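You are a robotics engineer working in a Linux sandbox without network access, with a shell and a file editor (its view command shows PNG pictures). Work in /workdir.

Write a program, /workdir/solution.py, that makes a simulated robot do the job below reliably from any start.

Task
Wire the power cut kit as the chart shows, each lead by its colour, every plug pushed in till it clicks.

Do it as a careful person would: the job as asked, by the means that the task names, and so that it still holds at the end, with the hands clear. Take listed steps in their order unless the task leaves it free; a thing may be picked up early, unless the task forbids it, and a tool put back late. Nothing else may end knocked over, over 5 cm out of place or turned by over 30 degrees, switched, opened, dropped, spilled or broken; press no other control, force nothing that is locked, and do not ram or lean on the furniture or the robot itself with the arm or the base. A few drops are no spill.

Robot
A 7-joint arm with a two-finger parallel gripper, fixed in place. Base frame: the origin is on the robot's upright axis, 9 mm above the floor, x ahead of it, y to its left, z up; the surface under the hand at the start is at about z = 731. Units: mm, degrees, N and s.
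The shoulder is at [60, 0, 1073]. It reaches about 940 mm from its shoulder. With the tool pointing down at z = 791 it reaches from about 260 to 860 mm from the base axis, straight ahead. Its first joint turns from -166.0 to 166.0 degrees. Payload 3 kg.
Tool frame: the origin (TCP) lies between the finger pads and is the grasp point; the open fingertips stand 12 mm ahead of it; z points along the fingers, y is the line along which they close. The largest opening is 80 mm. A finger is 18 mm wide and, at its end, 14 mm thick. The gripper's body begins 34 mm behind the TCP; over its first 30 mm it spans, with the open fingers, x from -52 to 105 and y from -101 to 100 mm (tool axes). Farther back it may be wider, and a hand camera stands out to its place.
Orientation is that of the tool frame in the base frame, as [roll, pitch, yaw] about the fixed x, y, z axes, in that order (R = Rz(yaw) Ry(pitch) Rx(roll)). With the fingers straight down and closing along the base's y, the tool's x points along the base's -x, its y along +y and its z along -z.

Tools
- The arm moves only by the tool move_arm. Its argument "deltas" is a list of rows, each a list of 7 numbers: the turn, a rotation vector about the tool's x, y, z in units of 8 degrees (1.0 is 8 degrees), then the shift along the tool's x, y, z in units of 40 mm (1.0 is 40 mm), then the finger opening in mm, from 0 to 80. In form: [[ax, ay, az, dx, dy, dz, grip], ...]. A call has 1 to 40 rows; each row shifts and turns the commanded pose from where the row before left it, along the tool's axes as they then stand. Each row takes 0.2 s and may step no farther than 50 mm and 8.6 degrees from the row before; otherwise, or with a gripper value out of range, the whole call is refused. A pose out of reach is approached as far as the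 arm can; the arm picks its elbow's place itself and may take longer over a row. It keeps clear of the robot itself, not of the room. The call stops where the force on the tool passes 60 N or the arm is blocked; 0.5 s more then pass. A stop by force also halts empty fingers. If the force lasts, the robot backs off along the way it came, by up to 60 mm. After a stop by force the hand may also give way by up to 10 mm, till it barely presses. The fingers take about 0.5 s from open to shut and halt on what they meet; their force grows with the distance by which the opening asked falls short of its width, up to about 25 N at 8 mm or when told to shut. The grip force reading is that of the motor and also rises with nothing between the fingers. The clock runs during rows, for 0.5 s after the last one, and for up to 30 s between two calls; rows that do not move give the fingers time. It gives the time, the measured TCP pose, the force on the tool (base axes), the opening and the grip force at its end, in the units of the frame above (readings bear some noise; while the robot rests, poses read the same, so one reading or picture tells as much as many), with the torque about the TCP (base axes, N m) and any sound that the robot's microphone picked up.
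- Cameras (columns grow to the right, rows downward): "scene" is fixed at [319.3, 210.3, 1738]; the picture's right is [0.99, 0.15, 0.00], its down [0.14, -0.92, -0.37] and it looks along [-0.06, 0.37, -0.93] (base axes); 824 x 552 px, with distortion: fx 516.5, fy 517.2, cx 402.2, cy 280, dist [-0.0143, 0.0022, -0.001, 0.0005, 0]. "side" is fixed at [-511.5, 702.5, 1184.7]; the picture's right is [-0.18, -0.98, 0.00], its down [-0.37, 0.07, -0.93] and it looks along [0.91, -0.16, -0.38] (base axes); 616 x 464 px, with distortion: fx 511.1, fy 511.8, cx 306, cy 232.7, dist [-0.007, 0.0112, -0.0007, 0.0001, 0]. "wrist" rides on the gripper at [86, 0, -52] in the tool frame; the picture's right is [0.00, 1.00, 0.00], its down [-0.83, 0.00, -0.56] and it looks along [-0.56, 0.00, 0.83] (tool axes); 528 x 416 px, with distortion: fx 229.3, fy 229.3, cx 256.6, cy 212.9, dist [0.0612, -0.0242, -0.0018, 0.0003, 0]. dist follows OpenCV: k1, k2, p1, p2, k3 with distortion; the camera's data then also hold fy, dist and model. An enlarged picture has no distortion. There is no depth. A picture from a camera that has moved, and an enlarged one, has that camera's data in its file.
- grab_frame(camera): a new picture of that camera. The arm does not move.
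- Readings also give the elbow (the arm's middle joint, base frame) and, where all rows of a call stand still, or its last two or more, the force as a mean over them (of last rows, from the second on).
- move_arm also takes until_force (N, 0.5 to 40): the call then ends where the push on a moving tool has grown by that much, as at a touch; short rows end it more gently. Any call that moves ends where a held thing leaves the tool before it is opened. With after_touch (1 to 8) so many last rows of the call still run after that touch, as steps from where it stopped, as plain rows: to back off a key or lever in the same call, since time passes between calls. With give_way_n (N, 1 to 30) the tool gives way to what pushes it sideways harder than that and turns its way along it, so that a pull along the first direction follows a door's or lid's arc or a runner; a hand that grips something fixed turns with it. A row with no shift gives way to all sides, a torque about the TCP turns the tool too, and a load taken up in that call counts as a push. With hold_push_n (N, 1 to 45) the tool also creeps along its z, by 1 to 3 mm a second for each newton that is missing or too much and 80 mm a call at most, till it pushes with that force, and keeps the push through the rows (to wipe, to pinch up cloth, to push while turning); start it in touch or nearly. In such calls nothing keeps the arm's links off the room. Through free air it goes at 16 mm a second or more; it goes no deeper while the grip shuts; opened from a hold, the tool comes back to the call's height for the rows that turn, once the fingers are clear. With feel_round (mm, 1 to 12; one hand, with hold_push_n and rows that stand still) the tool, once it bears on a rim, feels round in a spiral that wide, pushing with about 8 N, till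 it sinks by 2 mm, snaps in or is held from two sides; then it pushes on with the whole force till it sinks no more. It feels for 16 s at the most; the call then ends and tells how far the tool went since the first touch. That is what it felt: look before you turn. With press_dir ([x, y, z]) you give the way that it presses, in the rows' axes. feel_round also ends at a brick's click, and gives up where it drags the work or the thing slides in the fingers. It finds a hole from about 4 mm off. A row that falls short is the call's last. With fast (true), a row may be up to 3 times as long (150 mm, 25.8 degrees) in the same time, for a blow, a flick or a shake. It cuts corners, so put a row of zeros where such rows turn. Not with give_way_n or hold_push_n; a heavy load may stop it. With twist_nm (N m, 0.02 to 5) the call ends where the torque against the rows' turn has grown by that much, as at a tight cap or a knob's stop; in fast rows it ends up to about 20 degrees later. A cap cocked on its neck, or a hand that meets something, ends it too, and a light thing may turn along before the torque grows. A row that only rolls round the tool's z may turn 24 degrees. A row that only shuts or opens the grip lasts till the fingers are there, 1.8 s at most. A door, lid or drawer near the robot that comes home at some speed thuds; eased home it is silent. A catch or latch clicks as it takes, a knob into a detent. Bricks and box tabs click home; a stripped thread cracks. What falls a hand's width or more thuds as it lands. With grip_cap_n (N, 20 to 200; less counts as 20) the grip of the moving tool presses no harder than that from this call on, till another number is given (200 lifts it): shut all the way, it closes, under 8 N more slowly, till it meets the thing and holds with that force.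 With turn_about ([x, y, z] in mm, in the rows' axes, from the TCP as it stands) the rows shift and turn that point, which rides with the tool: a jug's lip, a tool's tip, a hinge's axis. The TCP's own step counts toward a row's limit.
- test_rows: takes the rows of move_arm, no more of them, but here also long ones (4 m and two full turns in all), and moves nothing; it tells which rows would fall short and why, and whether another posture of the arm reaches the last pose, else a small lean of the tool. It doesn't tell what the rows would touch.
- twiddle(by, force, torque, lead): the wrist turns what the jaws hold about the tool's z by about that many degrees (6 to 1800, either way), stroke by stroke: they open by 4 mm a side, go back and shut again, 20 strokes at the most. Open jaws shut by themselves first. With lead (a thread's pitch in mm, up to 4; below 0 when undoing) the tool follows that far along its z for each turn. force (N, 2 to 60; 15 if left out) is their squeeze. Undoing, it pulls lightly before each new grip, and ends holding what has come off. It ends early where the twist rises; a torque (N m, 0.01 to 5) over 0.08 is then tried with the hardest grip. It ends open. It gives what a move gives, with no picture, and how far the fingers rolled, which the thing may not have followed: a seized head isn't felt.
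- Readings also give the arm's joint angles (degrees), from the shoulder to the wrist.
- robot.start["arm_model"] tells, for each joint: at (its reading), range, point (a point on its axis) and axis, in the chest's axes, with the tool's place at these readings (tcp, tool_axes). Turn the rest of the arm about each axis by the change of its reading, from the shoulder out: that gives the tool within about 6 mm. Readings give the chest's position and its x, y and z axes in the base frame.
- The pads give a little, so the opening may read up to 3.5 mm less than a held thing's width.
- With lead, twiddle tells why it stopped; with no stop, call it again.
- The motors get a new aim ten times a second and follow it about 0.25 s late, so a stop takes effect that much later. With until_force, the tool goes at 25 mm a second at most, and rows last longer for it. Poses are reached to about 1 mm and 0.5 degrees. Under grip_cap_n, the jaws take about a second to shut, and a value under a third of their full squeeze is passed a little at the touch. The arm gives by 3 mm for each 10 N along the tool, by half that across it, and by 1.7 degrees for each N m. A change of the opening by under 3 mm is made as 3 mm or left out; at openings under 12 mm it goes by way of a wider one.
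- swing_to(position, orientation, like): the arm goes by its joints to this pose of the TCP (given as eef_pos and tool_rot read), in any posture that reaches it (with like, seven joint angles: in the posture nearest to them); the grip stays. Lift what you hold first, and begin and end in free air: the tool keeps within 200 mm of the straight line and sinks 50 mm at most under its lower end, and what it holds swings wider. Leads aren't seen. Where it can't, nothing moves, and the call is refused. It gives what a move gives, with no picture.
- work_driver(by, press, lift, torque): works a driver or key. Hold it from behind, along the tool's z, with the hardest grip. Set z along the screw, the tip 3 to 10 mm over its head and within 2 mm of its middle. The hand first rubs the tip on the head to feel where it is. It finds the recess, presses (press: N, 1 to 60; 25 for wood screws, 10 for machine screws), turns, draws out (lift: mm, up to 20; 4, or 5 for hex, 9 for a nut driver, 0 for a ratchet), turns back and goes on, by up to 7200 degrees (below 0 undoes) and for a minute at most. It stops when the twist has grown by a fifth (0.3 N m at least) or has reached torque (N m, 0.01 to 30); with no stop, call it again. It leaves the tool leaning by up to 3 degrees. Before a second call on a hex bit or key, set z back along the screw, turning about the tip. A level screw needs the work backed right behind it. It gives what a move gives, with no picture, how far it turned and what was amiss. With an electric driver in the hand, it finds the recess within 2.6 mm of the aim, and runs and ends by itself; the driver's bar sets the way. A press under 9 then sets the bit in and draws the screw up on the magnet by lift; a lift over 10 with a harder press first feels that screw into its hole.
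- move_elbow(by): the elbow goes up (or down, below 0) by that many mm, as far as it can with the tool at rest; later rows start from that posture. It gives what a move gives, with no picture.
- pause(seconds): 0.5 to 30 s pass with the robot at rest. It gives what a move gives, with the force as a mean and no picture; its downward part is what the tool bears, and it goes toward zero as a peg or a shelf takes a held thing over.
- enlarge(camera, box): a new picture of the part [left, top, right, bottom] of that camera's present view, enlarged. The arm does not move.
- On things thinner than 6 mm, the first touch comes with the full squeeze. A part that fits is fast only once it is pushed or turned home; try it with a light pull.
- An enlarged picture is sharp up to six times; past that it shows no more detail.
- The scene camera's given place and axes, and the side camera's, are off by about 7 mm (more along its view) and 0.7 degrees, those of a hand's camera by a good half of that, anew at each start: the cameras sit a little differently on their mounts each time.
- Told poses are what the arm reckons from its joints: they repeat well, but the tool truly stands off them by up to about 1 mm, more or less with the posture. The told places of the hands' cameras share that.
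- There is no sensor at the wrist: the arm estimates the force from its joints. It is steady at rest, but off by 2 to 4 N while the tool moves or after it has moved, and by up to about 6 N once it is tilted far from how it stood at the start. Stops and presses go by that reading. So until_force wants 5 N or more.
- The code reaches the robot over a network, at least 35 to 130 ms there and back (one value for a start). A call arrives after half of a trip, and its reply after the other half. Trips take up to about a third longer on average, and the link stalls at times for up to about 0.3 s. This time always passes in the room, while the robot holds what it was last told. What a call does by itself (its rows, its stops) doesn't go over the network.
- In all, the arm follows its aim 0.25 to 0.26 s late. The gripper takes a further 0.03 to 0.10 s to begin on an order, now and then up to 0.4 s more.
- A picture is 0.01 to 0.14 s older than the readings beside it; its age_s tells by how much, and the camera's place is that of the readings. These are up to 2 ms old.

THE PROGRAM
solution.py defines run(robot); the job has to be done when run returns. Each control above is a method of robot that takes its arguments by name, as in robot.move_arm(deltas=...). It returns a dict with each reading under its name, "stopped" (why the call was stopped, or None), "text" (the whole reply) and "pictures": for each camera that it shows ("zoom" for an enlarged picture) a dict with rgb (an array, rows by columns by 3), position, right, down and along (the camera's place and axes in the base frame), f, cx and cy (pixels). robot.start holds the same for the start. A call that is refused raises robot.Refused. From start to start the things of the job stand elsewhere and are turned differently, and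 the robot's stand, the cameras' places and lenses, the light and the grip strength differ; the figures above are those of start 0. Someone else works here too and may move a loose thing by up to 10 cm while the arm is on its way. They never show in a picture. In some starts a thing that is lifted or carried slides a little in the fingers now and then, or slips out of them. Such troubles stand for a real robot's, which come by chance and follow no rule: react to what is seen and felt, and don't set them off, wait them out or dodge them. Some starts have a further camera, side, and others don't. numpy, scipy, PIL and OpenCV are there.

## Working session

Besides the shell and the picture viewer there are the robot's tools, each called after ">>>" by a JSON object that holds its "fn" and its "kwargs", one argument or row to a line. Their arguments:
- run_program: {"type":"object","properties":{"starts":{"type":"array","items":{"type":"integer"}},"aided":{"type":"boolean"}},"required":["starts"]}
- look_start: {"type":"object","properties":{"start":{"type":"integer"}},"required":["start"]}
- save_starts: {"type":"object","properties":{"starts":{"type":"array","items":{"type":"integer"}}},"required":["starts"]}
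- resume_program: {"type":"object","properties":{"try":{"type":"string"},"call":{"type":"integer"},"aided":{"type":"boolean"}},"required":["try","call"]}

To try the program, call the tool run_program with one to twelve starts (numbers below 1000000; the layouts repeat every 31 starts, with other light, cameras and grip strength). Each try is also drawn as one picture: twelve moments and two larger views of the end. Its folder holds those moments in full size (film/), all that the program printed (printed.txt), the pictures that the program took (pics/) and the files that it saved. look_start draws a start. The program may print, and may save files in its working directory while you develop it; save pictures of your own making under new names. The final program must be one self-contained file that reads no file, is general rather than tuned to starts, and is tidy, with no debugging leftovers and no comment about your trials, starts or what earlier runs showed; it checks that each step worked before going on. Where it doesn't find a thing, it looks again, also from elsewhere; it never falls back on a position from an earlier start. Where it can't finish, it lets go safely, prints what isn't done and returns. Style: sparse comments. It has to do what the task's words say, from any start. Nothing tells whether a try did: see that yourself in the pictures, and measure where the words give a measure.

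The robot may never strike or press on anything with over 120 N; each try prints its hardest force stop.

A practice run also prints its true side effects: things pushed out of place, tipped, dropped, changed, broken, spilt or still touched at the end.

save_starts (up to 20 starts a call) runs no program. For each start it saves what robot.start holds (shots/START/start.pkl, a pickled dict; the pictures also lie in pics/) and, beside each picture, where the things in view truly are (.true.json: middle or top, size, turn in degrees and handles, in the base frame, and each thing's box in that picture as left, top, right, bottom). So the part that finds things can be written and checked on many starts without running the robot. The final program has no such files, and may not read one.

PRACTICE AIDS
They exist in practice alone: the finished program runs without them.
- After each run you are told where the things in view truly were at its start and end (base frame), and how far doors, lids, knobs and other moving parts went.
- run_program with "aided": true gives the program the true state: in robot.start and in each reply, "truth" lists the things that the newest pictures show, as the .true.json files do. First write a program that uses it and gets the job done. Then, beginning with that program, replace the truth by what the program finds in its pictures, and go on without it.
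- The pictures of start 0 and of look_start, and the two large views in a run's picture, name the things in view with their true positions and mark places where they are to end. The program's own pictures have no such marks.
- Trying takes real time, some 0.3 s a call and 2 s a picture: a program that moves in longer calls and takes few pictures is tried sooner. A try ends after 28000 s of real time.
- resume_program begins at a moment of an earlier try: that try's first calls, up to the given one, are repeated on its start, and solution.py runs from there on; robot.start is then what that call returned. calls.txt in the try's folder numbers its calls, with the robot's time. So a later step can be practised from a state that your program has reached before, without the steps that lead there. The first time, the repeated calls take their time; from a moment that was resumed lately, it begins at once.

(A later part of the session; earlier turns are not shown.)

```bash
cd /workdir && cat src/c_leads.py
```

```text
# ---------------------------------------------------------------- finding the leads

# Hue, the hue's leeway and the least saturation.
HUES = {"yellow": (48, 14, 0.52), "red": (0, 20, 0.45), "blue": (220, 30, 0.35), "green": (135, 35, 0.3)}


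def backdrop(logs, usable, size):
    """The table's smooth colour with the leads left out."""
    weight = usable & (norm(logs - np.median(logs[usable], 0)) < 0.6)
    for leeway in (0.3, 0.18, 0.12, 0.0):
        stack = np.dstack([logs, np.ones_like(weight)]).astype(np.float32) * (weight[..., None] + np.float32(1e-3))
        small = cv2.GaussianBlur(cv2.resize(stack, None, fx=0.25, fy=0.25, interpolation=cv2.INTER_AREA),
                                 (0, 0), size / 4)
        smooth = cv2.resize(small[..., :3] / small[..., 3:], logs.shape[1::-1])
        weight = usable & (norm(logs - smooth) < leeway)
    return smooth


def paint(view, camera, opening, kit):
    """Gives the view, for each colour, the pixels' depth within its outline and their weight."""
    rays = view.rays(np.indices(view.rgb.shape[1::-1]).T)
    spots, fronts = meet(view.place, rays, 2, 0.0), meet(view.place, rays, 1, 0.0)
    tips = meet(camera.place, rays @ view.axes @ camera.axes.T, 2, 12.0)
    left, right = kit.ends
    clear = ((spots[..., 1] < -3) | (np.maximum(spots, fronts)[..., 0] < left)
             | (np.minimum(spots, fronts)[..., 0] > right))
    clear &= (rays[..., 2] < -0.1) & ((tips[..., 0] > 17) | (abs(tips[..., 1]) < opening / 2 - 5))
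    rgb = cv2.GaussianBlur((view.rgb / kit.white).astype(np.float32), (0, 0), 0.6) + 2
    hue, saturation, _ = cv2.split(cv2.cvtColor(rgb, cv2.COLOR_RGB2HSV))
    masks = {c: (abs(wrap(hue - h)) < leeway) & (saturation > s) for c, (h, leeway, s) in HUES.items()}
    logs = np.log(rgb)
    table = backdrop(logs, clear & (spots[..., 1] > TABLE_EDGE) & (saturation < 0.45), view.focal[0] * 0.06)
    gain, tint = logs - table, table.mean(2, keepdims=True) - table
    greyer = (cv2.GaussianBlur(gain, (0, 0), 0.8) * tint).sum(2) / ((tint ** 2).sum(2) + 0.004) > 0.5
    fringe = ndimage.binary_dilation(masks["blue"] | masks["green"], iterations=3)
    masks["white"] = (saturation < 0.25) & (gain.mean(2) > np.where(greyer & ~fringe, -0.45, 0.15))
    covered = np.any(list(masks.values()), 0)
    view.layers = {}
    for colour, mask in masks.items():
        inner, outer = (cv2.distanceTransform(m.astype(np.uint8), cv2.DIST_L2, 5)
                        for m in (mask | ~clear, ~(mask & clear)))
        depth = np.where(mask, inner - 0.5, 0.5 - np.minimum(outer, 999)) / view.focal[0]
        view.layers[colour] = np.dstack([depth, clear * np.where(covered & ~mask, 0.2, 1)]).astype(np.float32)
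    return view


def within(view, colour, points):
    """How many mm the points lie within that colour's outline in the view, and how sure that is."""
    got = sample(view.layers[colour], view.project(points))
    return got[..., 0] * ((points - view.place) @ view.axes[:, 2]), got[..., 1]


def field(views, colour, points, floor=-4.0):
    """The points' mean depth within that colour's outlines."""
    total, weights = 0.0, 0.0
    for view in views:
        depth, weight = within(view, colour, points)
        total, weights = total + weight * np.clip(depth, floor, 7.5), weights + weight
    return np.where(weights > 1.5, total / (weights + 1e-6), floor)


def carve(views, colour):
    """Points along the middle of the lead of that colour, and its half thickness there."""
    points = lattice(np.arange(-640, 640, 8.0), np.arange(-340, 60, 8.0), np.arange(3.3, 64, 8.0))
    points = points[field(views, colour, points, -14) > -4]
    points = (points[:, None] + lattice(*[(-3, -1, 1, 3)] * 3)).reshape(-1, 3)
    depths = field(views, colour, points, -6)
    points, depths = points[depths > 0.6], depths[depths > 0.6]
    merits = (depths - 0.012 * points[:, 2]).astype(np.float32)
    wins = np.zeros(len(points))
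    for view in views:
        depth, weight = within(view, colour, points)
        seen = (depth > 0.7) & (weight > 0.9)
        u, v = view.project(points[seen]).round().astype(int).T
        best = np.zeros(view.rgb.shape[:2], np.float32)
        np.maximum.at(best, (v, u), merits[seen])
        wins[seen] += merits[seen] > cv2.dilate(best, np.ones((3, 3)))[v, u] - 0.25
    return points[wins > 1], depths[wins > 1]


@dataclass
class Plug:
    """A plug's body: its axes are its width, the way it points and its height."""
    colour: str
    place: np.ndarray
    yaw: float
    pitch: float = 0.0
    roll: float = 0.0
    width: float = 13.0
    length: float = 25.0
    height: float = 11.6
    misfit: float = 0.0

    @property
    def axes(self):
        return turn(Z, self.yaw) @ turn(X, self.pitch) @ turn(Y, self.roll)

    def points(self, corners):
        return self.place + corners * [self.width, self.length, self.height] / 2 @ self.axes.T


EDGES = np.concatenate([np.roll(lattice((-0.7, 0.7), (-1, 1), (-1, 1)), k, 1) for k in range(3)]
                       + [lattice((-1, 1), (0,), (-1, 1))])


def fit_plug(views, plug):
    """Fits the body's box to its outlines."""
    def posed(v):
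        return Plug(plug.colour, v[:3], *v[3:9])

    def misfit(v):
        points = posed(v).points(EDGES)
        parts = [(within(view, plug.colour, points[rim])[0] - v[9] * 230 / view.focal[0]) * weight
                 for view, rim, weight in rims]
        prior = (v[2:] - [v[8] / 2, v[3], 0, 0, *PLUG_SIZE, 0]) / [1.0, 1, 4, 3, *spread, 0.5]
        return np.r_[2 * np.arctan(np.concatenate(parts) / 2), prior]

    spread = (1.5, 1.0, 0.4) if plug.colour == "green" else (0.2, 0.5, 0.2)
    guess = np.r_[plug.place, plug.yaw, plug.pitch, plug.roll, *PLUG_SIZE, 0]
    for _ in range(2):
        plug, rims = posed(guess), []
        for view in views:
            facing = (abs(EDGES) == 1) & (EDGES * ((view.place - plug.points(EDGES)) @ plug.axes) > 0)
            rim = facing.sum(1) == 1
            weight = within(view, plug.colour, plug.points(EDGES[rim] * 1.2))[1]
            weight *= within(view, plug.colour, plug.points(EDGES[rim]))[1]
            if weight.sum() > 3:
                rims.append((view, rim, weight / np.hypot(0.3, 0.4 * norm(plug.place - view.place) / view.focal[0])))
        if len(rims) < 2:
            return replace(plug, misfit=np.inf)
        solved = least_squares(misfit, guess, jac=lambda v: slopes(misfit, v, [0.3] * 3 + [2] * 3 + [0.3] * 4),
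                               max_nfev=12)
        guess = solved.x
    if abs(guess[4] + 1) < 5.5 and guess[2] < 8.2:
        guess[[2, 4]] = PLUG_SIZE[2] / 2, 0
    return replace(posed(guess), misfit=abs(solved.fun[:-8]).sum() / sum(r[2].sum() for r in rims))


def slopes(function, at, steps):
    return np.transpose([(function(at + s) - function(at - s)) / (2 * s.sum()) for s in np.diag(steps)])


def find_plugs(views, colour, points, depths, count):
    """Fits plugs to the thickest places of a carved lead."""
    plugs, depths = [], depths.copy()
    while len(plugs) < count and len(depths) and depths.max() > 3.8:
        thick = (norm(points - points[depths.argmax()]) < 13) & (depths > 0.8 * depths.max())
        place = points[thick].mean(0)
        yaws = np.arange(-180, 180, 6)
        ways = np.array([turn(Z, yaw) @ Y for yaw in yaws])
        along = field(views, colour, place + ways[:, None] * np.array([-28, -23, -18, -14, -9, 9, 21, 26])[:, None])
        yaw = yaws[(along[:, :6].sum(1) + 2 * along[:, 5] - 0.3 * along[:, 6:].sum(1)).argmax()]
        plugs.append(fit_plug(views, Plug(colour, place, yaw)))
        offset = (points - place) @ turn(Z, yaw)
        depths[norm(offset / [13, 24, 30]) < 1] = 0
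    return plugs


def trace(plug, points):
    """Follows the cord from the plug: its points, each with its heading and distance to the plug."""
    way = -plug.axes[:, 1]
    line = [plug.place + 12 * way, plug.place + 20 * way]
    for _ in range(45):
        for step in (8, 14, 20, 28, 36):
            near = norm((points - line[-1] - step * way) * [1, 1, 0.6]) < 3 + 0.4 * step
            near &= (points - line[-1]) @ way > 3
            if near.any():
                line.append(points[near].mean(0))
                way = unit(line[-1] - line[-3])
                break
    lengths = np.cumsum(norm(np.diff(line, axis=0)))
    return [(p, heading(a - b), s) for a, p, b, s in zip(line, line[1:], line[2:], lengths)]


class Bench:
    """The leads as a set of views shows them."""

    def __init__(self, views, kit, seated):
        self.views, self.kit = views, kit
        self.cords, self.loose, self.seated = {}, {}, {}
        for colour, names in CHART.items():
            points, depths = carve(views, colour)
            free = [name for name in names if name not in seated]
            for name in set(names) - set(free):
                self.seated[name] = Plug(colour, kit.sockets[name] - PLUG_SIZE[1] / 2 * Y, 0.0)
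                depths[norm(points - self.seated[name].place) < 28] = 0
            plugs = find_plugs(views, colour, points, depths, len(free))
            self.cords[colour] = points
            self.loose.update(self.assign(plugs, free, points))
        for colour, points in self.cords.items():
            keep = cKDTree(points).query_ball_point(points, 16, return_length=True) > 3
            for plug in self.loose.values():
                pin = plug.place + 17 * plug.axes[:, 1]
                keep &= norm((points - plug.place)[:, :2]) > 14 if plug.colour == colour else True
                keep &= norm(points - pin) > 6 if colour == "white" else True
            self.cords[colour] = points[keep]

    @staticmethod
    def assign(plugs, names, cord):
        """Pairs a lead's plugs with its sockets: the hub's USB plug is wider, else left goes to left."""
        def leftness(plug):
            loop = cord[norm(cord - plug.place) < 220].mean(0) - plug.place
            return unit(loop) @ plug.axes[:, 0] + (0.3 * (plug.width - 13) if plug.colour == "green" else 0)

        if len(plugs) == 1 and leftness(plugs[0]) < 0:
            names = names[::-1]
        return zip(names, sorted(plugs, key=leftness, reverse=True))
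```

```bash
cd /workdir && cat src/d_plan.py
```

```text
# ---------------------------------------------------------------- choosing what to do

def hand_boxes(opening):
    """Pads, fingers, body, its front box, camera and wrist, as low and high corners."""
    gap = opening / 2
    return np.array([[[-9, -gap - 14, -5], [9, gap + 14, 12]],
                     [[-10, -gap - 25, -34], [10, gap + 25, -5]],
                     [[-22, -101, -100], [22, 101, -34]],
                     [[-52, -25, -80], [0, 25, -44]],
                     [[70, -14, -83], [96, 14, -49]],
                     [[-45, -45, -200], [45, 45, -100]]])


def hand_front(axes):
    """How far the hand reaches from its TCP toward the devices."""
    return (hand_boxes(30) * axes[1]).max(1).sum(1).max()


@dataclass
class Grip:
    """A way to take hold of a lead, and its plug as it lies once the fingers have shut."""
    place: np.ndarray
    yaw: float
    tilt: float
    opening: float
    plug: Plug
    cost: float
    along: float = 0.0

    @property
    def on_cord(self):
        return self.along > 0

    def carried(self, place, yaw):
        """The hand's place, yaw and tilt that bring the plug there, level."""
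        spin, pitch = wrap(yaw - self.plug.yaw), self.plug.pitch
        offset = (self.place - self.plug.place) @ self.plug.axes
        return place + turn(Z, yaw) @ offset, self.yaw + spin, self.tilt - pitch


def make_grip(plug, pivot, yaw, skew, tilt, offset, opening, cost, along=0.0):
    place = pivot + turn(Z, skew) @ (plug.place - pivot)
    if along:
        place[2] = pivot[2] + offset[2] - 8
    shut = replace(plug, place=place, yaw=plug.yaw + skew, roll=0.0)
    yaw = wrap(yaw + skew - 45) + 45
    return Grip(pivot + turn(Z, yaw) @ offset, yaw, tilt, opening, shut, cost, along)


def plugging_grips(plug):
    """Grips on the body's rear half that leave room to push the plug home."""
    pivot, tilt = plug.place - 5 * plug.axes[:, 1], TILT + min(plug.pitch, 0) / 2
    width = 16.5 if plug.colour == "green" and plug.width > 12.5 else 13
    for skew, gap in lattice((0, -6, 6, -12, 12, -18, 18), (12, 8, 5)):
        yield make_grip(plug, pivot, plug.yaw, skew, tilt, [0, -7, 9.7], width + gap + 0.25 * abs(skew),
                        abs(skew) + (12 - gap) * 2 + 5 * abs(plug.pitch))


def moving_grips(plug, cord):
    """Grips that are good enough to lay the plug elsewhere: on its top, or on its cord."""
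    plug = replace(plug, pitch=0.0)
    for flip, skew, tilt, gap in lattice((0, 180), (0, -15, 15, -30, 30), (0, 12), (12, 6)):
        yield make_grip(plug, plug.place, plug.yaw + flip, skew, tilt, [0, -0.2 * tilt, 11 + 0.1 * tilt],
                        plug.width + 2 + gap + 0.3 * abs(skew), abs(skew) + 0.2 * flip + 12 - gap)
    for point, yaw, along in cord[1:20]:
        for flip, skew, tilt in lattice((0, 180), (0, -20, 20, -40, 40), (0, 15)):
            rise = max(12.5 + 0.1 * tilt - point[2], 6)
            yield make_grip(plug, point, yaw + flip, skew, tilt, [0, -0.1 * tilt, rise], 13 + 0.3 * abs(skew),
                            10 + 0.7 * along + 0.4 * abs(skew) + 0.2 * flip + 0.3 * tilt, along)


class Surroundings:
    """What is in the way of work on one loose plug."""

    def __init__(self, bench, name):
        self.plug = plug = bench.loose[name]
        self.sockets, self.socket = bench.kit.sockets, bench.kit.sockets[name]
        self.side = 1 if name == CHART[plug.colour][0] else -1
        everything = {**bench.seated, **bench.loose}
        mate = CHART[plug.colour][self.side > 0]
        self.mate, self.anchored = everything.get(mate), mate in bench.seated
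        own = bench.cords[plug.colour]
        self.cord = trace(plug, own)
        near = cKDTree([plug.place, plug.place - 20 * plug.axes[:, 1]] + [p for p, _, _ in self.cord[:24]])
        self.foreign = np.concatenate([p for c, p in bench.cords.items() if c != plug.colour])
        others = [p for p in everything.values() if p is not plug]
        self.hard = np.array([p.place + s * p.axes[:, 1] for p in others for s in (-7, 0, 7)] + [999 * Y])
        ends = [p.place + s * p.axes[:, 1] for p in others for s in (-22, -16, 15, 20)]
        soft = np.concatenate([self.foreign, own[near.query(own)[0] > 12], ends + [999 * Y]])
        self.soft = np.concatenate([soft] + [soft[soft[:, 2] > drop] - drop * Z for drop in range(8, 60, 8)])

    def room(self, place, yaw, tilt, opening):
        """The hand's least distance to anything that it must not touch."""
        axes, boxes = hand(yaw, tilt), hand_boxes(opening)
        if not YAW_RANGE[0] < yaw < YAW_RANGE[1]:
            return -99.0

        def distance(points, parts):
            points = (points[norm(points - place) < 150] - place) @ axes
            return norm(np.maximum(abs(points[:, None] - parts.mean(1)) - np.ptp(parts, axis=1) / 2, 0)).min(initial=99)

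        return min(-place[1] - hand_front(axes) - 2, distance(self.hard, boxes) - 7, distance(self.soft, boxes[:1]) - 1.5)

    def covered(self):
        offset = (self.soft - self.plug.place) @ self.plug.axes
        return ((abs(offset[:, 0]) < 6) & (abs(offset[:, 1]) < 21) & (offset[:, 2] > 3)).sum() > 1

    def usable(self, grips):
        rated = [(g, self.room(g.place, g.yaw, g.tilt, g.opening)) for g in grips]
        rated = [replace(g, cost=g.cost + 8 * max(5 - room, 0)) for g, room in rated
                 if room > 0 and (g.on_cord or not self.covered())]
        return sorted(rated, key=lambda g: g.cost)

    def slack(self, grip, place):
        """How much cord is to spare between a seated mate and the hand at that place."""
        if not self.anchored or not self.cord:
            return np.inf
        tail = self.mate.place - 22 * Y
        end, _, traced = self.cord[-1]
        left = max(traced + norm(end - tail), SHORTEST_CORD) - grip.along
        return max(0.9 * left - 10, norm(grip.place - tail)) - norm(place - tail)

    def resting_place(self, grip):
        """A cost and the hand's pose that lays the plug down in the open, facing the devices."""
        for cost, place, yaw in self.spots:
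            pose = grip.carried(place, yaw)
            if pose[0][1] > TABLE_EDGE - 20 and self.slack(grip, pose[0]) > 0 and self.room(*pose, grip.opening) > 1:
                return cost, pose
        return np.inf, None

    @cached_property
    def spots(self):
        xs = self.plug.place[0] + np.arange(-216, 217, 12)
        spots = lattice(xs, np.arange(-186, -53, 12), [6.0], (0, -30, 30, -60, 60))
        places, yaws = spots[:, :3], spots[:, 3]
        free = cKDTree(np.r_[self.soft, self.hard][:, :2]).query(places[:, :2] - [0, 4])[0]
        costs = (0.15 * norm(places - self.plug.place) + 0.1 * norm(places - self.socket + 85 * Y) + 0.5 * abs(yaws)
                 + 0.3 * abs(places[:, 1] + 95) + 0.35 * np.maximum(46 - free, 0) ** 2
                 + np.maximum(abs(places[:, 0]) - 380, 0) + 5 * np.maximum(30 + 1.4 * abs(yaws) + places[:, 1], 0))
        if self.mate is not None:
            apart = self.side * (self.mate.place[0] - places[:, 0])
            costs += 0.6 * np.maximum(50 - apart, 0) + np.maximum(norm(places - self.mate.place) - 240, 0)
        return [(costs[i], places[i], yaws[i]) for i in costs.argsort()[:400]]

    def covering(self, plugs):
        """How many of these plugs the lead will lie over once it is plugged in."""
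        left, right = (self.sockets[name][0] for name in CHART[self.plug.colour])
        angles = np.linspace(0, np.pi, 60)
        depth = 40 + 0.33 * np.sqrt(max((SHORTEST_CORD + 25) ** 2 - (right - left) ** 2, 0))
        arc = np.c_[(left + right + (right - left) * np.sign(np.cos(angles)) * abs(np.cos(angles)) ** 0.75) / 2,
                    -depth * np.sin(angles) ** 0.75]
        return sum(np.clip((38 - norm(arc - p.place[:2]).min()) / 16, 0, 1) for p in plugs if p.colour != self.plug.colour)

    def order_cost(self, loose):
        """Less for a lead that is begun, lies on top, and will neither cover a plug nor cross itself."""
        cost = 70 * self.covering(loose)
        if self.anchored:
            return cost - 60
        cost += sum(12 for p, _, _ in self.cord[:20]
                    if ((norm((self.foreign - p)[:, :2]) < 9) & (self.foreign[:, 2] > p[2] + 3)).sum() > 1)
        if self.mate is None:
            return cost + 150
        apart = self.side * (self.mate.place[0] - self.socket[0])
        return cost + 0.15 * abs(apart - 150) + np.clip(4 * (50 - apart), 0, 250)

    def choices(self):
        """(cost, grip, where to lay the plug down or None to plug it in) for the best few grips."""
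        direct = [(g.cost, g, None) for g in self.usable(plugging_grips(self.plug))[:5]]
        rests = [(g, *self.resting_place(g)) for g in self.usable(moving_grips(self.plug, self.cord))[:40]]
        return direct + [(100 + g.cost + 0.5 * cost, g, pose) for g, cost, pose in rests if pose]
```

```bash
cd /workdir && cat src/e_job.py; cat src/debug.py
```

```text
# ---------------------------------------------------------------- the job

class Job:
    def __init__(self, robot):
        self.arm = Arm(robot)
        self.kit = self.bench = None
        self.seated = set()
        self.setbacks = Counter()

    def route(self, place, yaw, tilt):
        """Poses from the present one to that one which keep the hand off the devices."""
        start, axes = self.arm.aim
        was = wrap(heading(axes[:, 1]) - 135) + 45, np.degrees(np.arcsin(-axes[2, 0]))
        steps = int(max(norm(place - start) / 45, np.hypot(yaw - was[0], tilt - was[1]) / 7.5)) + 2
        poses = []
        for *between, y, t in np.linspace([*start, *was], [*place, yaw, tilt], steps)[1:-1]:
            between[1] = min(between[1], -hand_front(hand(y, t)) - 18)
            poses.append((between, hand(y, t)))
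        return poses + [(place, hand(yaw, tilt))]

    def travel(self, place, yaw, tilt, **options):
        return self.arm.move(*self.route(np.array(place, float), yaw, tilt), step=48, **options)

    def look(self, at=None, zoom=1.0):
        return paint(self.arm.look(at, zoom), self.arm.camera(), self.arm.opening, self.kit)

    def sweep(self, left, right, shift=0):
        """Pictures of the table between left and right, from two rows of stands."""
        stands = [(x, -115, 170, -10) if (i + shift) % 2 else (x, -215, 165, 8)
                  for i, x in enumerate(np.linspace(left, right, round((right - left) / 105) + 1))]
        self.arm.grip = 80.0
        views = []
        for x, y, z, tilt in stands[::1 if self.arm.aim[0][0] < (left + right) / 2 else -1]:
            self.travel((x, y, z), 0, tilt)
            views.append(self.look())
        return views

    def survey(self):
        """Looks at the leads: first where the loose plugs were, then, if one is missing, everywhere."""
        spans = [(-430, 430, 0), (-480, 480, 1)]
        if self.bench is not None and len(self.seated) < len(SOCKETS):
            xs = [plug.place[0] for name, plug in self.bench.loose.items() if name not in self.seated] or [0]
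            spans.insert(0, (np.clip(min(xs) - 110, -430, 110), np.clip(max(max(xs) + 110, min(xs) + 210), -110, 430), 1))
        views = []
        for span in spans:
            views += self.sweep(*span)
            self.bench = Bench(views, self.kit, self.seated)
            if len(self.bench.loose) + len(self.seated) == len(SOCKETS):
                break

    def touch_table(self):
        """Feels for the table in an open place and makes it the frame's z = 0."""
        arm = self.arm
        things = np.concatenate([*self.bench.cords.values(), [p.place for p in self.bench.loose.values()] + [Y]])
        spots = lattice(np.arange(-300, 301, 10), np.arange(-150, -49, 10), [0])
        merits = np.minimum(cKDTree(things).query(spots)[0], 55) - 0.03 * abs(spots[:, 0])
        arm.grip = 14.0
        for _ in range(3):
            spot = spots[merits.argmax()]
            merits[norm(spots - spot) < 50] -= 99
            self.travel(spot + 70 * Z, 0, 20)
            if arm.shift(-48 * Z, until_force=GUARD) and not arm.shift(-16 * Z, step=0.8, until_force=6):
                level = arm.pose[0][2] - FINGER_DROP
                arm.reframe(level * Z, np.eye(3))
                self.kit.sockets = {name: place - level * Z for name, place in self.kit.sockets.items()}
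                arm.shift(70 * Z)
                views = [view.settle(arm.mount, arm.origin, arm.axes) for view in self.bench.views]
                self.bench = Bench(views, self.kit, self.seated)
                return
            arm.shift(70 * Z)
        raise Trouble("the table was not felt")

    def choose(self):
        choices = []
        for name in self.bench.loose:
            near = Surroundings(self.bench, name)
            order = near.order_cost(self.bench.loose.values())
            for cost, grip, rest in near.choices():
                kind = "plug in" if rest is None else "pull" if grip.on_cord else "lift"
                choices.append((order + cost + 70 * self.setbacks[name, kind], name, kind, near, grip, rest))
        for _, name, kind, near, grip, rest in sorted(choices, key=lambda c: c[0])[:60]:
            if self.arm.reaches(self.route(grip.place, grip.yaw, grip.tilt)):
                self.setbacks[name, kind] += 1
                return name, near, grip, rest
        raise Trouble("no loose plug can be taken")

    def check_from_above(self, plug, grip):
        """A last close look: the grip, corrected by what it shows."""
        view = self.look(grip.place - 10 * Z, 2.5)
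        if grip.on_cord:
            depth, weight = within(view, plug.colour, grip.place - 10 * Z)
            if depth < -4 and weight > 0.9:
                raise Trouble(f"the {plug.colour} lead has moved")
            return grip
        seen = fit_plug(self.bench.views + [view] * 2, plug)
        depths, weights = within(view, plug.colour, seen.points(lattice([0], (-0.6, 0, 0.6), [0.6])))
        shift = (seen.place - plug.place) * [1, 1, 0]
        if ((depths < 1) & (weights > 0.9)).any() or norm(shift) > 6:
            raise Trouble(f"the {plug.colour} plug has moved")
        return replace(grip, place=grip.place + shift, plug=replace(grip.plug, place=grip.plug.place + shift))

    def take(self, plug, grip):
        arm = self.arm
        arm.grip = float(grip.opening)
        self.travel([*grip.place[:2], HOVER], grip.yaw, grip.tilt)
        grip = self.check_from_above(plug, grip)
        if not arm.move((grip.place + 8 * Z, arm.aim[1]), until_force=GUARD):
            raise Trouble("the fingers met something")
        arm.aim = arm.pose
        if not arm.move((grip.place, hand(grip.yaw, grip.tilt)), step=2, until_force=GUARD):
            if arm.pose[0][2] > grip.place[2] + 1.5:
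                raise Trouble("the fingers met something")
            arm.shift(0.7 * Z)
        arm.set_grip(0)
        if not (1 < arm.opening < 7 if grip.on_cord else 9 < arm.opening < 28):
            raise Trouble(f"the {plug.colour} lead is not between the fingers")
        return replace(grip, place=np.r_[grip.place[:2], arm.pose[0][2]])

    def carry(self, place, yaw, tilt, height):
        arm, width = self.arm, self.arm.opening
        if not (arm.shift((height - arm.aim[0][2]) * Z, until_force=SNAG)
                and self.travel([*place[:2], height], yaw, tilt, until_force=SNAG)) or arm.opening < 0.4 * width:
            raise Trouble("the lead caught on something or slipped out")

    def lay_down(self, grip, place, yaw, tilt):
        self.carry(place, yaw, tilt, 60 + 0.15 * grip.along)
        self.arm.move((place + Z, self.arm.aim[1]), until_force=GUARD)

    def let_go(self):
        arm = self.arm
        if arm.grip == 0:
            arm.set_grip(max(arm.opening + 8, 14))
        place, axes = arm.aim
        back = place - 22 * axes[:, 2]
        back[1] = min(back[1], place[1])
        arm.move((back, axes), ([back[0], back[1] - 8, max(HOVER, back[2])], axes))

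    def push_home(self, seat, axes, forces):
        """Brings the pin to the socket and pushes ever harder; True once it clicks."""
        arm = self.arm
        arm.settle(seat - 13 * Y, axes)
        arm.shift(12 * Y, step=1.0, until_force=6)
        for force in forces:
            if arm.heard("snap", "click"):
                break
            way = seat[1] + 3 + 0.3 * force - arm.aim[0][1]
            arm.shift(way * Y - 0.05 * force * Z, step=1.0, until_force=force)
        clicked = arm.heard("snap", "click")
        arm.ease()
        if not clicked:
            arm.shift((seat[1] - 14 - arm.aim[0][1]) * Y, step=5)
        return clicked

    def socket_for(self, name, colour):
        """The socket that takes the held plug, going by its width."""
        wide = self.arm.opening > WIDE_PLUG
        if colour == "green":
            name = CHART[colour][not wide]
        if name in self.seated or self.arm.opening > (18 if colour == "green" else WIDE_PLUG):
            raise Trouble(f"the {colour} plug sits badly in the fingers")
        return name

    def plug_in(self, name, grip):
        arm = self.arm
        name = self.socket_for(name, grip.plug.colour)
        seat, yaw, tilt = grip.carried(self.kit.sockets[name] - PLUG_SIZE[1] / 2 * Y, 0)
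        axes = hand(yaw, tilt)
        self.carry(seat - 24 * Y, yaw, tilt, 68)
        arm.move((seat - 18 * Y, axes), until_force=SNAG)
        for rise, forces in ((0, (20, 32, 40)), (2, (32,)), (-2, (32,))):
            if self.push_home(seat + rise * Z, axes, forces):
                self.seated.add(name)
                return
        raise Trouble(f"the plug did not go into the {name} socket")

    def step(self):
        name, near, grip, rest = self.choose()
        try:
            grip = self.take(near.plug, grip)
            try:
                if rest is None:
                    return self.plug_in(name, grip)
            except Trouble as trouble:
                print(trouble)
                rest = near.resting_place(grip)[1]
            self.lay_down(grip, *rest)
        except Trouble as trouble:
            print(trouble)
        finally:
            self.let_go()

    def run(self):
        self.kit = measure_kit(self.arm)
        self.survey()
        self.touch_table()
        for _ in range(MOST_STEPS):
            self.step()
            self.survey()
            if len(self.seated) == len(SOCKETS):
                break


def run(robot):
    job = Job(robot)
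    try:
        job.run()
    except Trouble as trouble:
        print(trouble)
    print("Not plugged in:", [name for name in SOCKETS if name not in job.seated])


# ---- debug
import pickle,time,builtins
np.set_printoptions(precision=1,suppress=True,linewidth=200)
_L=open('log.txt','w'); _J=[]; _T=[None]; _N=[0]
def log(*a): builtins.print(*a,file=_L,flush=True)
def print(*a): log('PRINT',*a); builtins.print(*a)
class Spy:
    def __init__(s,r): s.r=r; s.start=r.start; s.Refused=r.Refused
    def __getattr__(s,n):
        def f(**k):
            r=getattr(s.r,n)(**k); _N[0]+=1
            if n=='move_arm':
                a=_J[0].arm; ax=a.axes.T@Rotation.from_euler("xyz",r["tool_rot"],degrees=True).as_matrix()
                extra=[l for l in r['text'].splitlines() if not l.startswith(('clock','eef_pos','tool_rot','force:','moment','opening','grip_force','joint','elbow','chest'))]
                log('   #%d %.0fs'%(_N[0],r['clock']),len(k['deltas']),{x:k[x] for x in k if x not in('deltas','press_dir')} or '',(np.array(r['eef_pos'])-a.origin)@a.axes,'y%.1f t%.1f'%(wrap(heading(ax[:,1])-90),np.degrees(np.arcsin(-ax[2,0]))),'F',np.array(r['force'])@a.axes,'o',r['opening'],'STOP' if r['stopped'] else '',' | '.join(e for e in extra if 'as much as was asked' not in e and 'mean force' not in e))
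            if n=='test_rows' and 'every row is in' not in r['text']: log('   test',r['text'][:200])
            return r
        return f
_init=Job.__init__
def _i(s,r): _J.append(s); _init(s,Spy(r)); s.n=0
Job.__init__=_i
def _wrap(name,after=None):
    old=getattr(Job,name)
    def f(s,*a,**k):
        log(name,*[x for x in a if isinstance(x,str)]); r=old(s,*a,**k)
        if after: after(s,r)
        return r
    setattr(Job,name,f)
def _dump(s,r):
    s.n+=1
    vs=[{k:(cv2.imencode('.png',x)[1] if k=='rgb' else x) for k,x in v.__dict__.items() if k!='layers'} for v in s.bench.views]
    pickle.dump(dict(views=vs,kit=s.kit.__dict__,seated=set(s.seated),setbacks=dict(s.setbacks),arm={k:v for k,v in s.arm.__dict__.items() if k in('origin','axes','mount','mountings','aim')},wide={k:v for k,v in s.arm.wide.__dict__.items()},
        cords=s.bench.cords,loose={n:p.__dict__ for n,p in s.bench.loose.items()}),open('bench%02d.pkl'%s.n,'wb'))
    log('BENCH',s.n,len(vs),'views',len(s.bench.loose),'loose',len(s.seated),'seated')
    if s.n==1: log('sockets',np.array(list(s.kit.sockets.values())).T,'mount',s.arm.mount)
def _chosen(s,r):
    name,near,g,rest=r; p=near.plug
    log('CHOSE',name,p.colour,p.place,'yaw %.0f pitch %.0f roll %.0f w %.1f mis %.2f'%(p.yaw,p.pitch,p.roll,p.width,p.misfit),'| grip',g.place,'yaw %.0f tilt %.0f o %.0f cost %.0f'%(g.yaw,g.tilt,g.opening,g.cost),'CORD' if g.on_cord else '','REST %s %.0f'%(rest[0],rest[1]) if rest else '')
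_wrap('survey',_dump); _wrap('choose',_chosen)
for _n in('take','plug_in','lay_down','let_go','touch_table'): _wrap(_n)

_TR=[None]
_ga=Spy.__getattr__
def _ga2(s,n):
    f=_ga(s,n)
    def g(**k):
        r=f(**k)
        if r.get('truth'): _TR[0]=r['truth']
        return r
    return g
Spy.__getattr__=_ga2
def _true(s,p):
    T=[((np.array(t['centre'])-s.arm.origin)@s.arm.axes,t) for t in _TR[0] or [] if t['name']==p.colour+' plug']
    if not T: return None
    c,t=min(T,key=lambda t:norm(t[0]-p.place)); return c,t
_cfa=Job.check_from_above
def _c(s,plug,grip):
    g=_cfa(s,plug,grip); t=_true(s,plug); sh=g.place-grip.place
    log('ABOVE shift',sh@plug.axes,*(('err',(plug.place+sh-t[0])@plug.axes,'tilt',t[1]['tilt'],t[1]['size'],np.diff(t[1]['foot_top_z'])) if t else ()))
    return g
Job.check_from_above=_c
_ph=Job.push_home
def _p(s,seat,axes,forces):
    if _TR[0]:
        s.arm.look(seat-10*Y-10*Z,4); t=_true(s,Plug(s.col,seat,0))
        if t: log('INHAND',t[0]-s.arm.pose[0],'tilt',t[1]['tilt'])
    r=_ph(s,seat,axes,forces); log('PUSH',seat,r); return r
Job.push_home=_p
_pi=Job.plug_in
def _q(s,name,grip): s.col=grip.plug.colour; return _pi(s,name,grip)
Job.plug_in=_q
```

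```bash
cd /workdir; cat off.py maps.py pushes.py t10.py t11.py mkexp.py; ls runs; ls shots | head -40
```

```text
import glob,pickle,json,sys,time
exec(''.join(open(f).read() for f in sorted(glob.glob('/workdir/src/[a-z]_*.py'))))
from mont import mont
np.set_printoptions(precision=2,suppress=True,linewidth=200)
def mkview(d):
    v=View.__new__(View); v.__dict__.update(d); return v
def loadrun(f):
    D=pickle.load(open(f,'rb')); arm=Arm.__new__(Arm); arm.__dict__.update(D['arm']); arm.wide=mkview(D['wide'])
    for k in ('hub','sock','survey'): D[k]=[mkview(d).settle(arm.mount,arm.origin,arm.axes) for d in D[k]]
    return arm,D
def true_plugs(arm,truth):
    out=[]
    for t in truth:
        if 'plug' in t['name']:
            g=turn(Z,t['yaw'])@Y@arm.axes
            if g[1]<0: g=-g
            out.append((t['name'].split()[0],(np.array(t['centre'])-arm.origin)@arm.axes,g,t['size']))
    return out
PAL=dict(yellow=(0,255,255),red=(0,0,255),white=(255,255,255),blue=(255,120,0),green=(0,200,0))
def drawmap(cords,plugs,label='',truth=(),k=1.0):
    im=np.zeros((int(370*k),int(1000*k),3),np.uint8)
    P=lambda p:(int((p[0]+500)*k),int((70-p[1])*k))
    cv2.line(im,P((-500,0)),P((500,0)),(90,90,90))
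    for c,L in cords.items():
        for p in L: cv2.circle(im,P(p),1,PAL[c],-1); cv2.circle(im,P((p[0],p[2]+4)),0,PAL[c],-1)
    for p in plugs:
        q=p.points(np.array([[-1,-1,0],[-1,1,0],[0,1.8,0],[1,1,0],[1,-1,0]]))
        cv2.polylines(im,[np.array([P(a) for a in q])],True,PAL[p.colour])
    cv2.putText(im,label,(3,20),0,.6,(255,0,255),2)
    return im
def loadbench(f,analyse=True):
    D=pickle.load(open(f,'rb')); arm=Arm.__new__(Arm); arm.__dict__.update(D['arm']); arm.wide=mkview(D['wide'])
    kit=Kit(**D['kit']); vs=[]
    for d in D['views']:
        d['rgb']=cv2.imdecode(d['rgb'],1); v=mkview(d); vs.append(paint(v,arm.camera(),80,kit) if analyse else v)
    return arm,kit,vs,D
def savedmap(f,k=1.0):
    D=pickle.load(open(f,'rb'))
    P=[Plug(**p) for p in D['loose'].values()]+[Plug([c for c in CHART if n in CHART[c]][0],D['kit']['sockets'][n]-12*Y,0) for n in D['seated']]
    return drawmap(D['cords'],P,f.split('/')[-2]+' '+f[-6:-4],k=k)
from off import *
# maps.py rundir n n n
fs=[]; d=None
for a in sys.argv[1:]:
    if not a.isdigit(): d=a
    else: fs.append(f'runs/{d}/bench{int(a):02d}.pkl')
fs=fs or sorted(glob.glob(f'runs/{d}/bench*.pkl'))
import os; fs=[f for f in fs if os.path.exists(f)]
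mont([savedmap(f) for f in fs],'v/a.jpg',2 if len(fs)<9 else 3,800 if len(fs)<9 else 620)
import sys,re
for d in sys.argv[1:]:
    L=open(f'runs/{d}/log.txt').read().splitlines(); print(d); cur=None
    for i,l in enumerate(L):
        if l.startswith('CHOSE'): ch=re.search(r'pitch (\S+)',l).group(1)
        if l.startswith('ABOVE'): ab=re.sub(r'\s+',' ',l[l.find('err'):l.find('tilt')+8]) if 'err' in l else ''
        if l.startswith('plug_in'): cur=[l[8:16],'p'+ch,ab]
        elif cur:
            if l.startswith('INHAND'): cur.append('|'+re.sub(r'\s+',' ',l[7:]).replace('tilt ','t'))
            m=re.search(r"until_force': (\d+)\} \[\s*\S+\s+(\S+)\s+([\d.]+)",l)
            if m and m.group(1) not in('14','9'): cur.append(f"{m.group(1)}:{m.group(2)}"+('*' if 'snap' in l else ''))
            if l.startswith(('let_go','lay_down')): print('  ',*cur); cur=None
from off import *
for s in sys.argv[1:]:
    arm,D=loadrun(f'v/cal_{s}.pkl'); t=time.time()
    kit=Kit(dict(zip(SOCKETS,D['sockets'])),ring_colour(D['sock'][5],D['sockets'][3:7]))
    b=Bench([paint(v,arm.camera(),80,kit) for v in D['survey']],kit,set()); out=[]
    for n in b.loose:
        S=Surroundings(b,n); ch=sorted(S.choices(),key=lambda c:c[0])
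        out.append('%s%s:%.0f+%s'%(S.plug.colour[0],'RL'[S.side>0],S.order_cost(b.loose.values()),'%.0f%s'%(ch[0][0],'' if ch[0][2] is None else 'C' if ch[0][1].on_cord else 'T') if ch else 'none'))
    print(s,'%.1f'%(time.time()-t),*out)
from off import *
import itertools
ims=[]
for s in sys.argv[1:]:
    arm,D=loadrun(f'v/cal_{s}.pkl')
    kit=Kit(dict(zip(SOCKETS,D['sockets'])),ring_colour(D['sock'][5],D['sockets'][3:7]))
    b=Bench([paint(v,arm.camera(),80,kit) for v in D['survey']],kit,set()); out=[]
    for A,B in itertools.combinations(COLOURS,2):
        a,c=b.cords[A],b.cords[B]
        m=cKDTree(a[:,:2]).sparse_distance_matrix(cKDTree(c[:,:2]),11,output_type='ndarray')
        if len(m)<3: continue
        dz=a[m['i'],2]-c[m['j'],2]
        # crossings of traces
        def line(col):
            L=[]
            for p in b.loose.values():
                if p.colour==col:
                    t=np.array([p.place+20*p.axes[:,1]]+[q for q,_,_ in trace(p,b.cords[col])]); L.append(np.linspace(t[:-1],t[1:],12).reshape(-1,3))
            return np.concatenate(L)
        la,lb=line(A),line(B); d,j=cKDTree(lb[:,:2]).query(la[:,:2]); k=d<2
        P=(la[k]+lb[j[k]])/2; P[:,2]=np.maximum(la[k,2],lb[j[k],2])
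        v=field(b.views,A,P)-field(b.views,B,P)
        out.append('%s-%s n%d dz%.1f | k%d v%.1f;  '%(A[0],B[0],len(m),dz.mean(),k.sum(),v.mean() if k.any() else 0))
    print(s,*out)
    if s=='19': mont([cv2.resize(v.rgb[60:280,:,::-1],None,fx=2,fy=2,interpolation=cv2.INTER_CUBIC) for v in b.views[3:5]],'v/a.jpg',1,1056)
# mkexp.py runs/X/benchNN.pkl body.py -> solution.py with restore(robot)
from off import *
import os
D=pickle.load(open(sys.argv[1],'rb')); a=D['arm']; w={k:(np.zeros(0) if k=='rgb' else v) for k,v in D['wide'].items() if k!='layers'}
np.set_printoptions(precision=8)
S=dict(origin=a['origin'],axes=a['axes'],mount=a['mount'],mountings=[np.mean(a['mountings'],0)])
open('v/exp.py','w').write(f'''
from numpy import array,float32
def restore(robot):
    if 'wrist' not in robot.start.get('pictures',{{}}): robot.start['pictures']=robot.grab_frame(camera='wrist')['pictures']
    if 'eef_pos' not in robot.start: robot.start.update({{k:v for k,v in robot.pause(seconds=0.5).items() if k!='pictures'}})
    job=Job(robot); job.arm.__dict__.update({S!r}); job.arm.aim=job.arm.pose
    job.kit=Kit(**{D['kit']!r}); job.seated={D['seated']!r}
    return job
'''+open(sys.argv[2]).read())
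os.system('./build.sh src/debug.py v/exp.py')
002_start1
004_start0
005_start0
006_start0
007_start0
008_start0
009_start0
010_start0
010_start4
010_start9
011_start1
011_start13
011_start14
011_start17
011_start19
011_start22
011_start29
011_start3
011_start6
012_start0
012_start13
012_start9
013_start1
013_start13
013_start19
013_start22
013_start29
013_start3
014_start1
0
1
10
11
12
13
14
15
16
17
18
19
2
20
21
22
23
24
25
26
27
28
29
3
30
4
5
6
7
8
9
```

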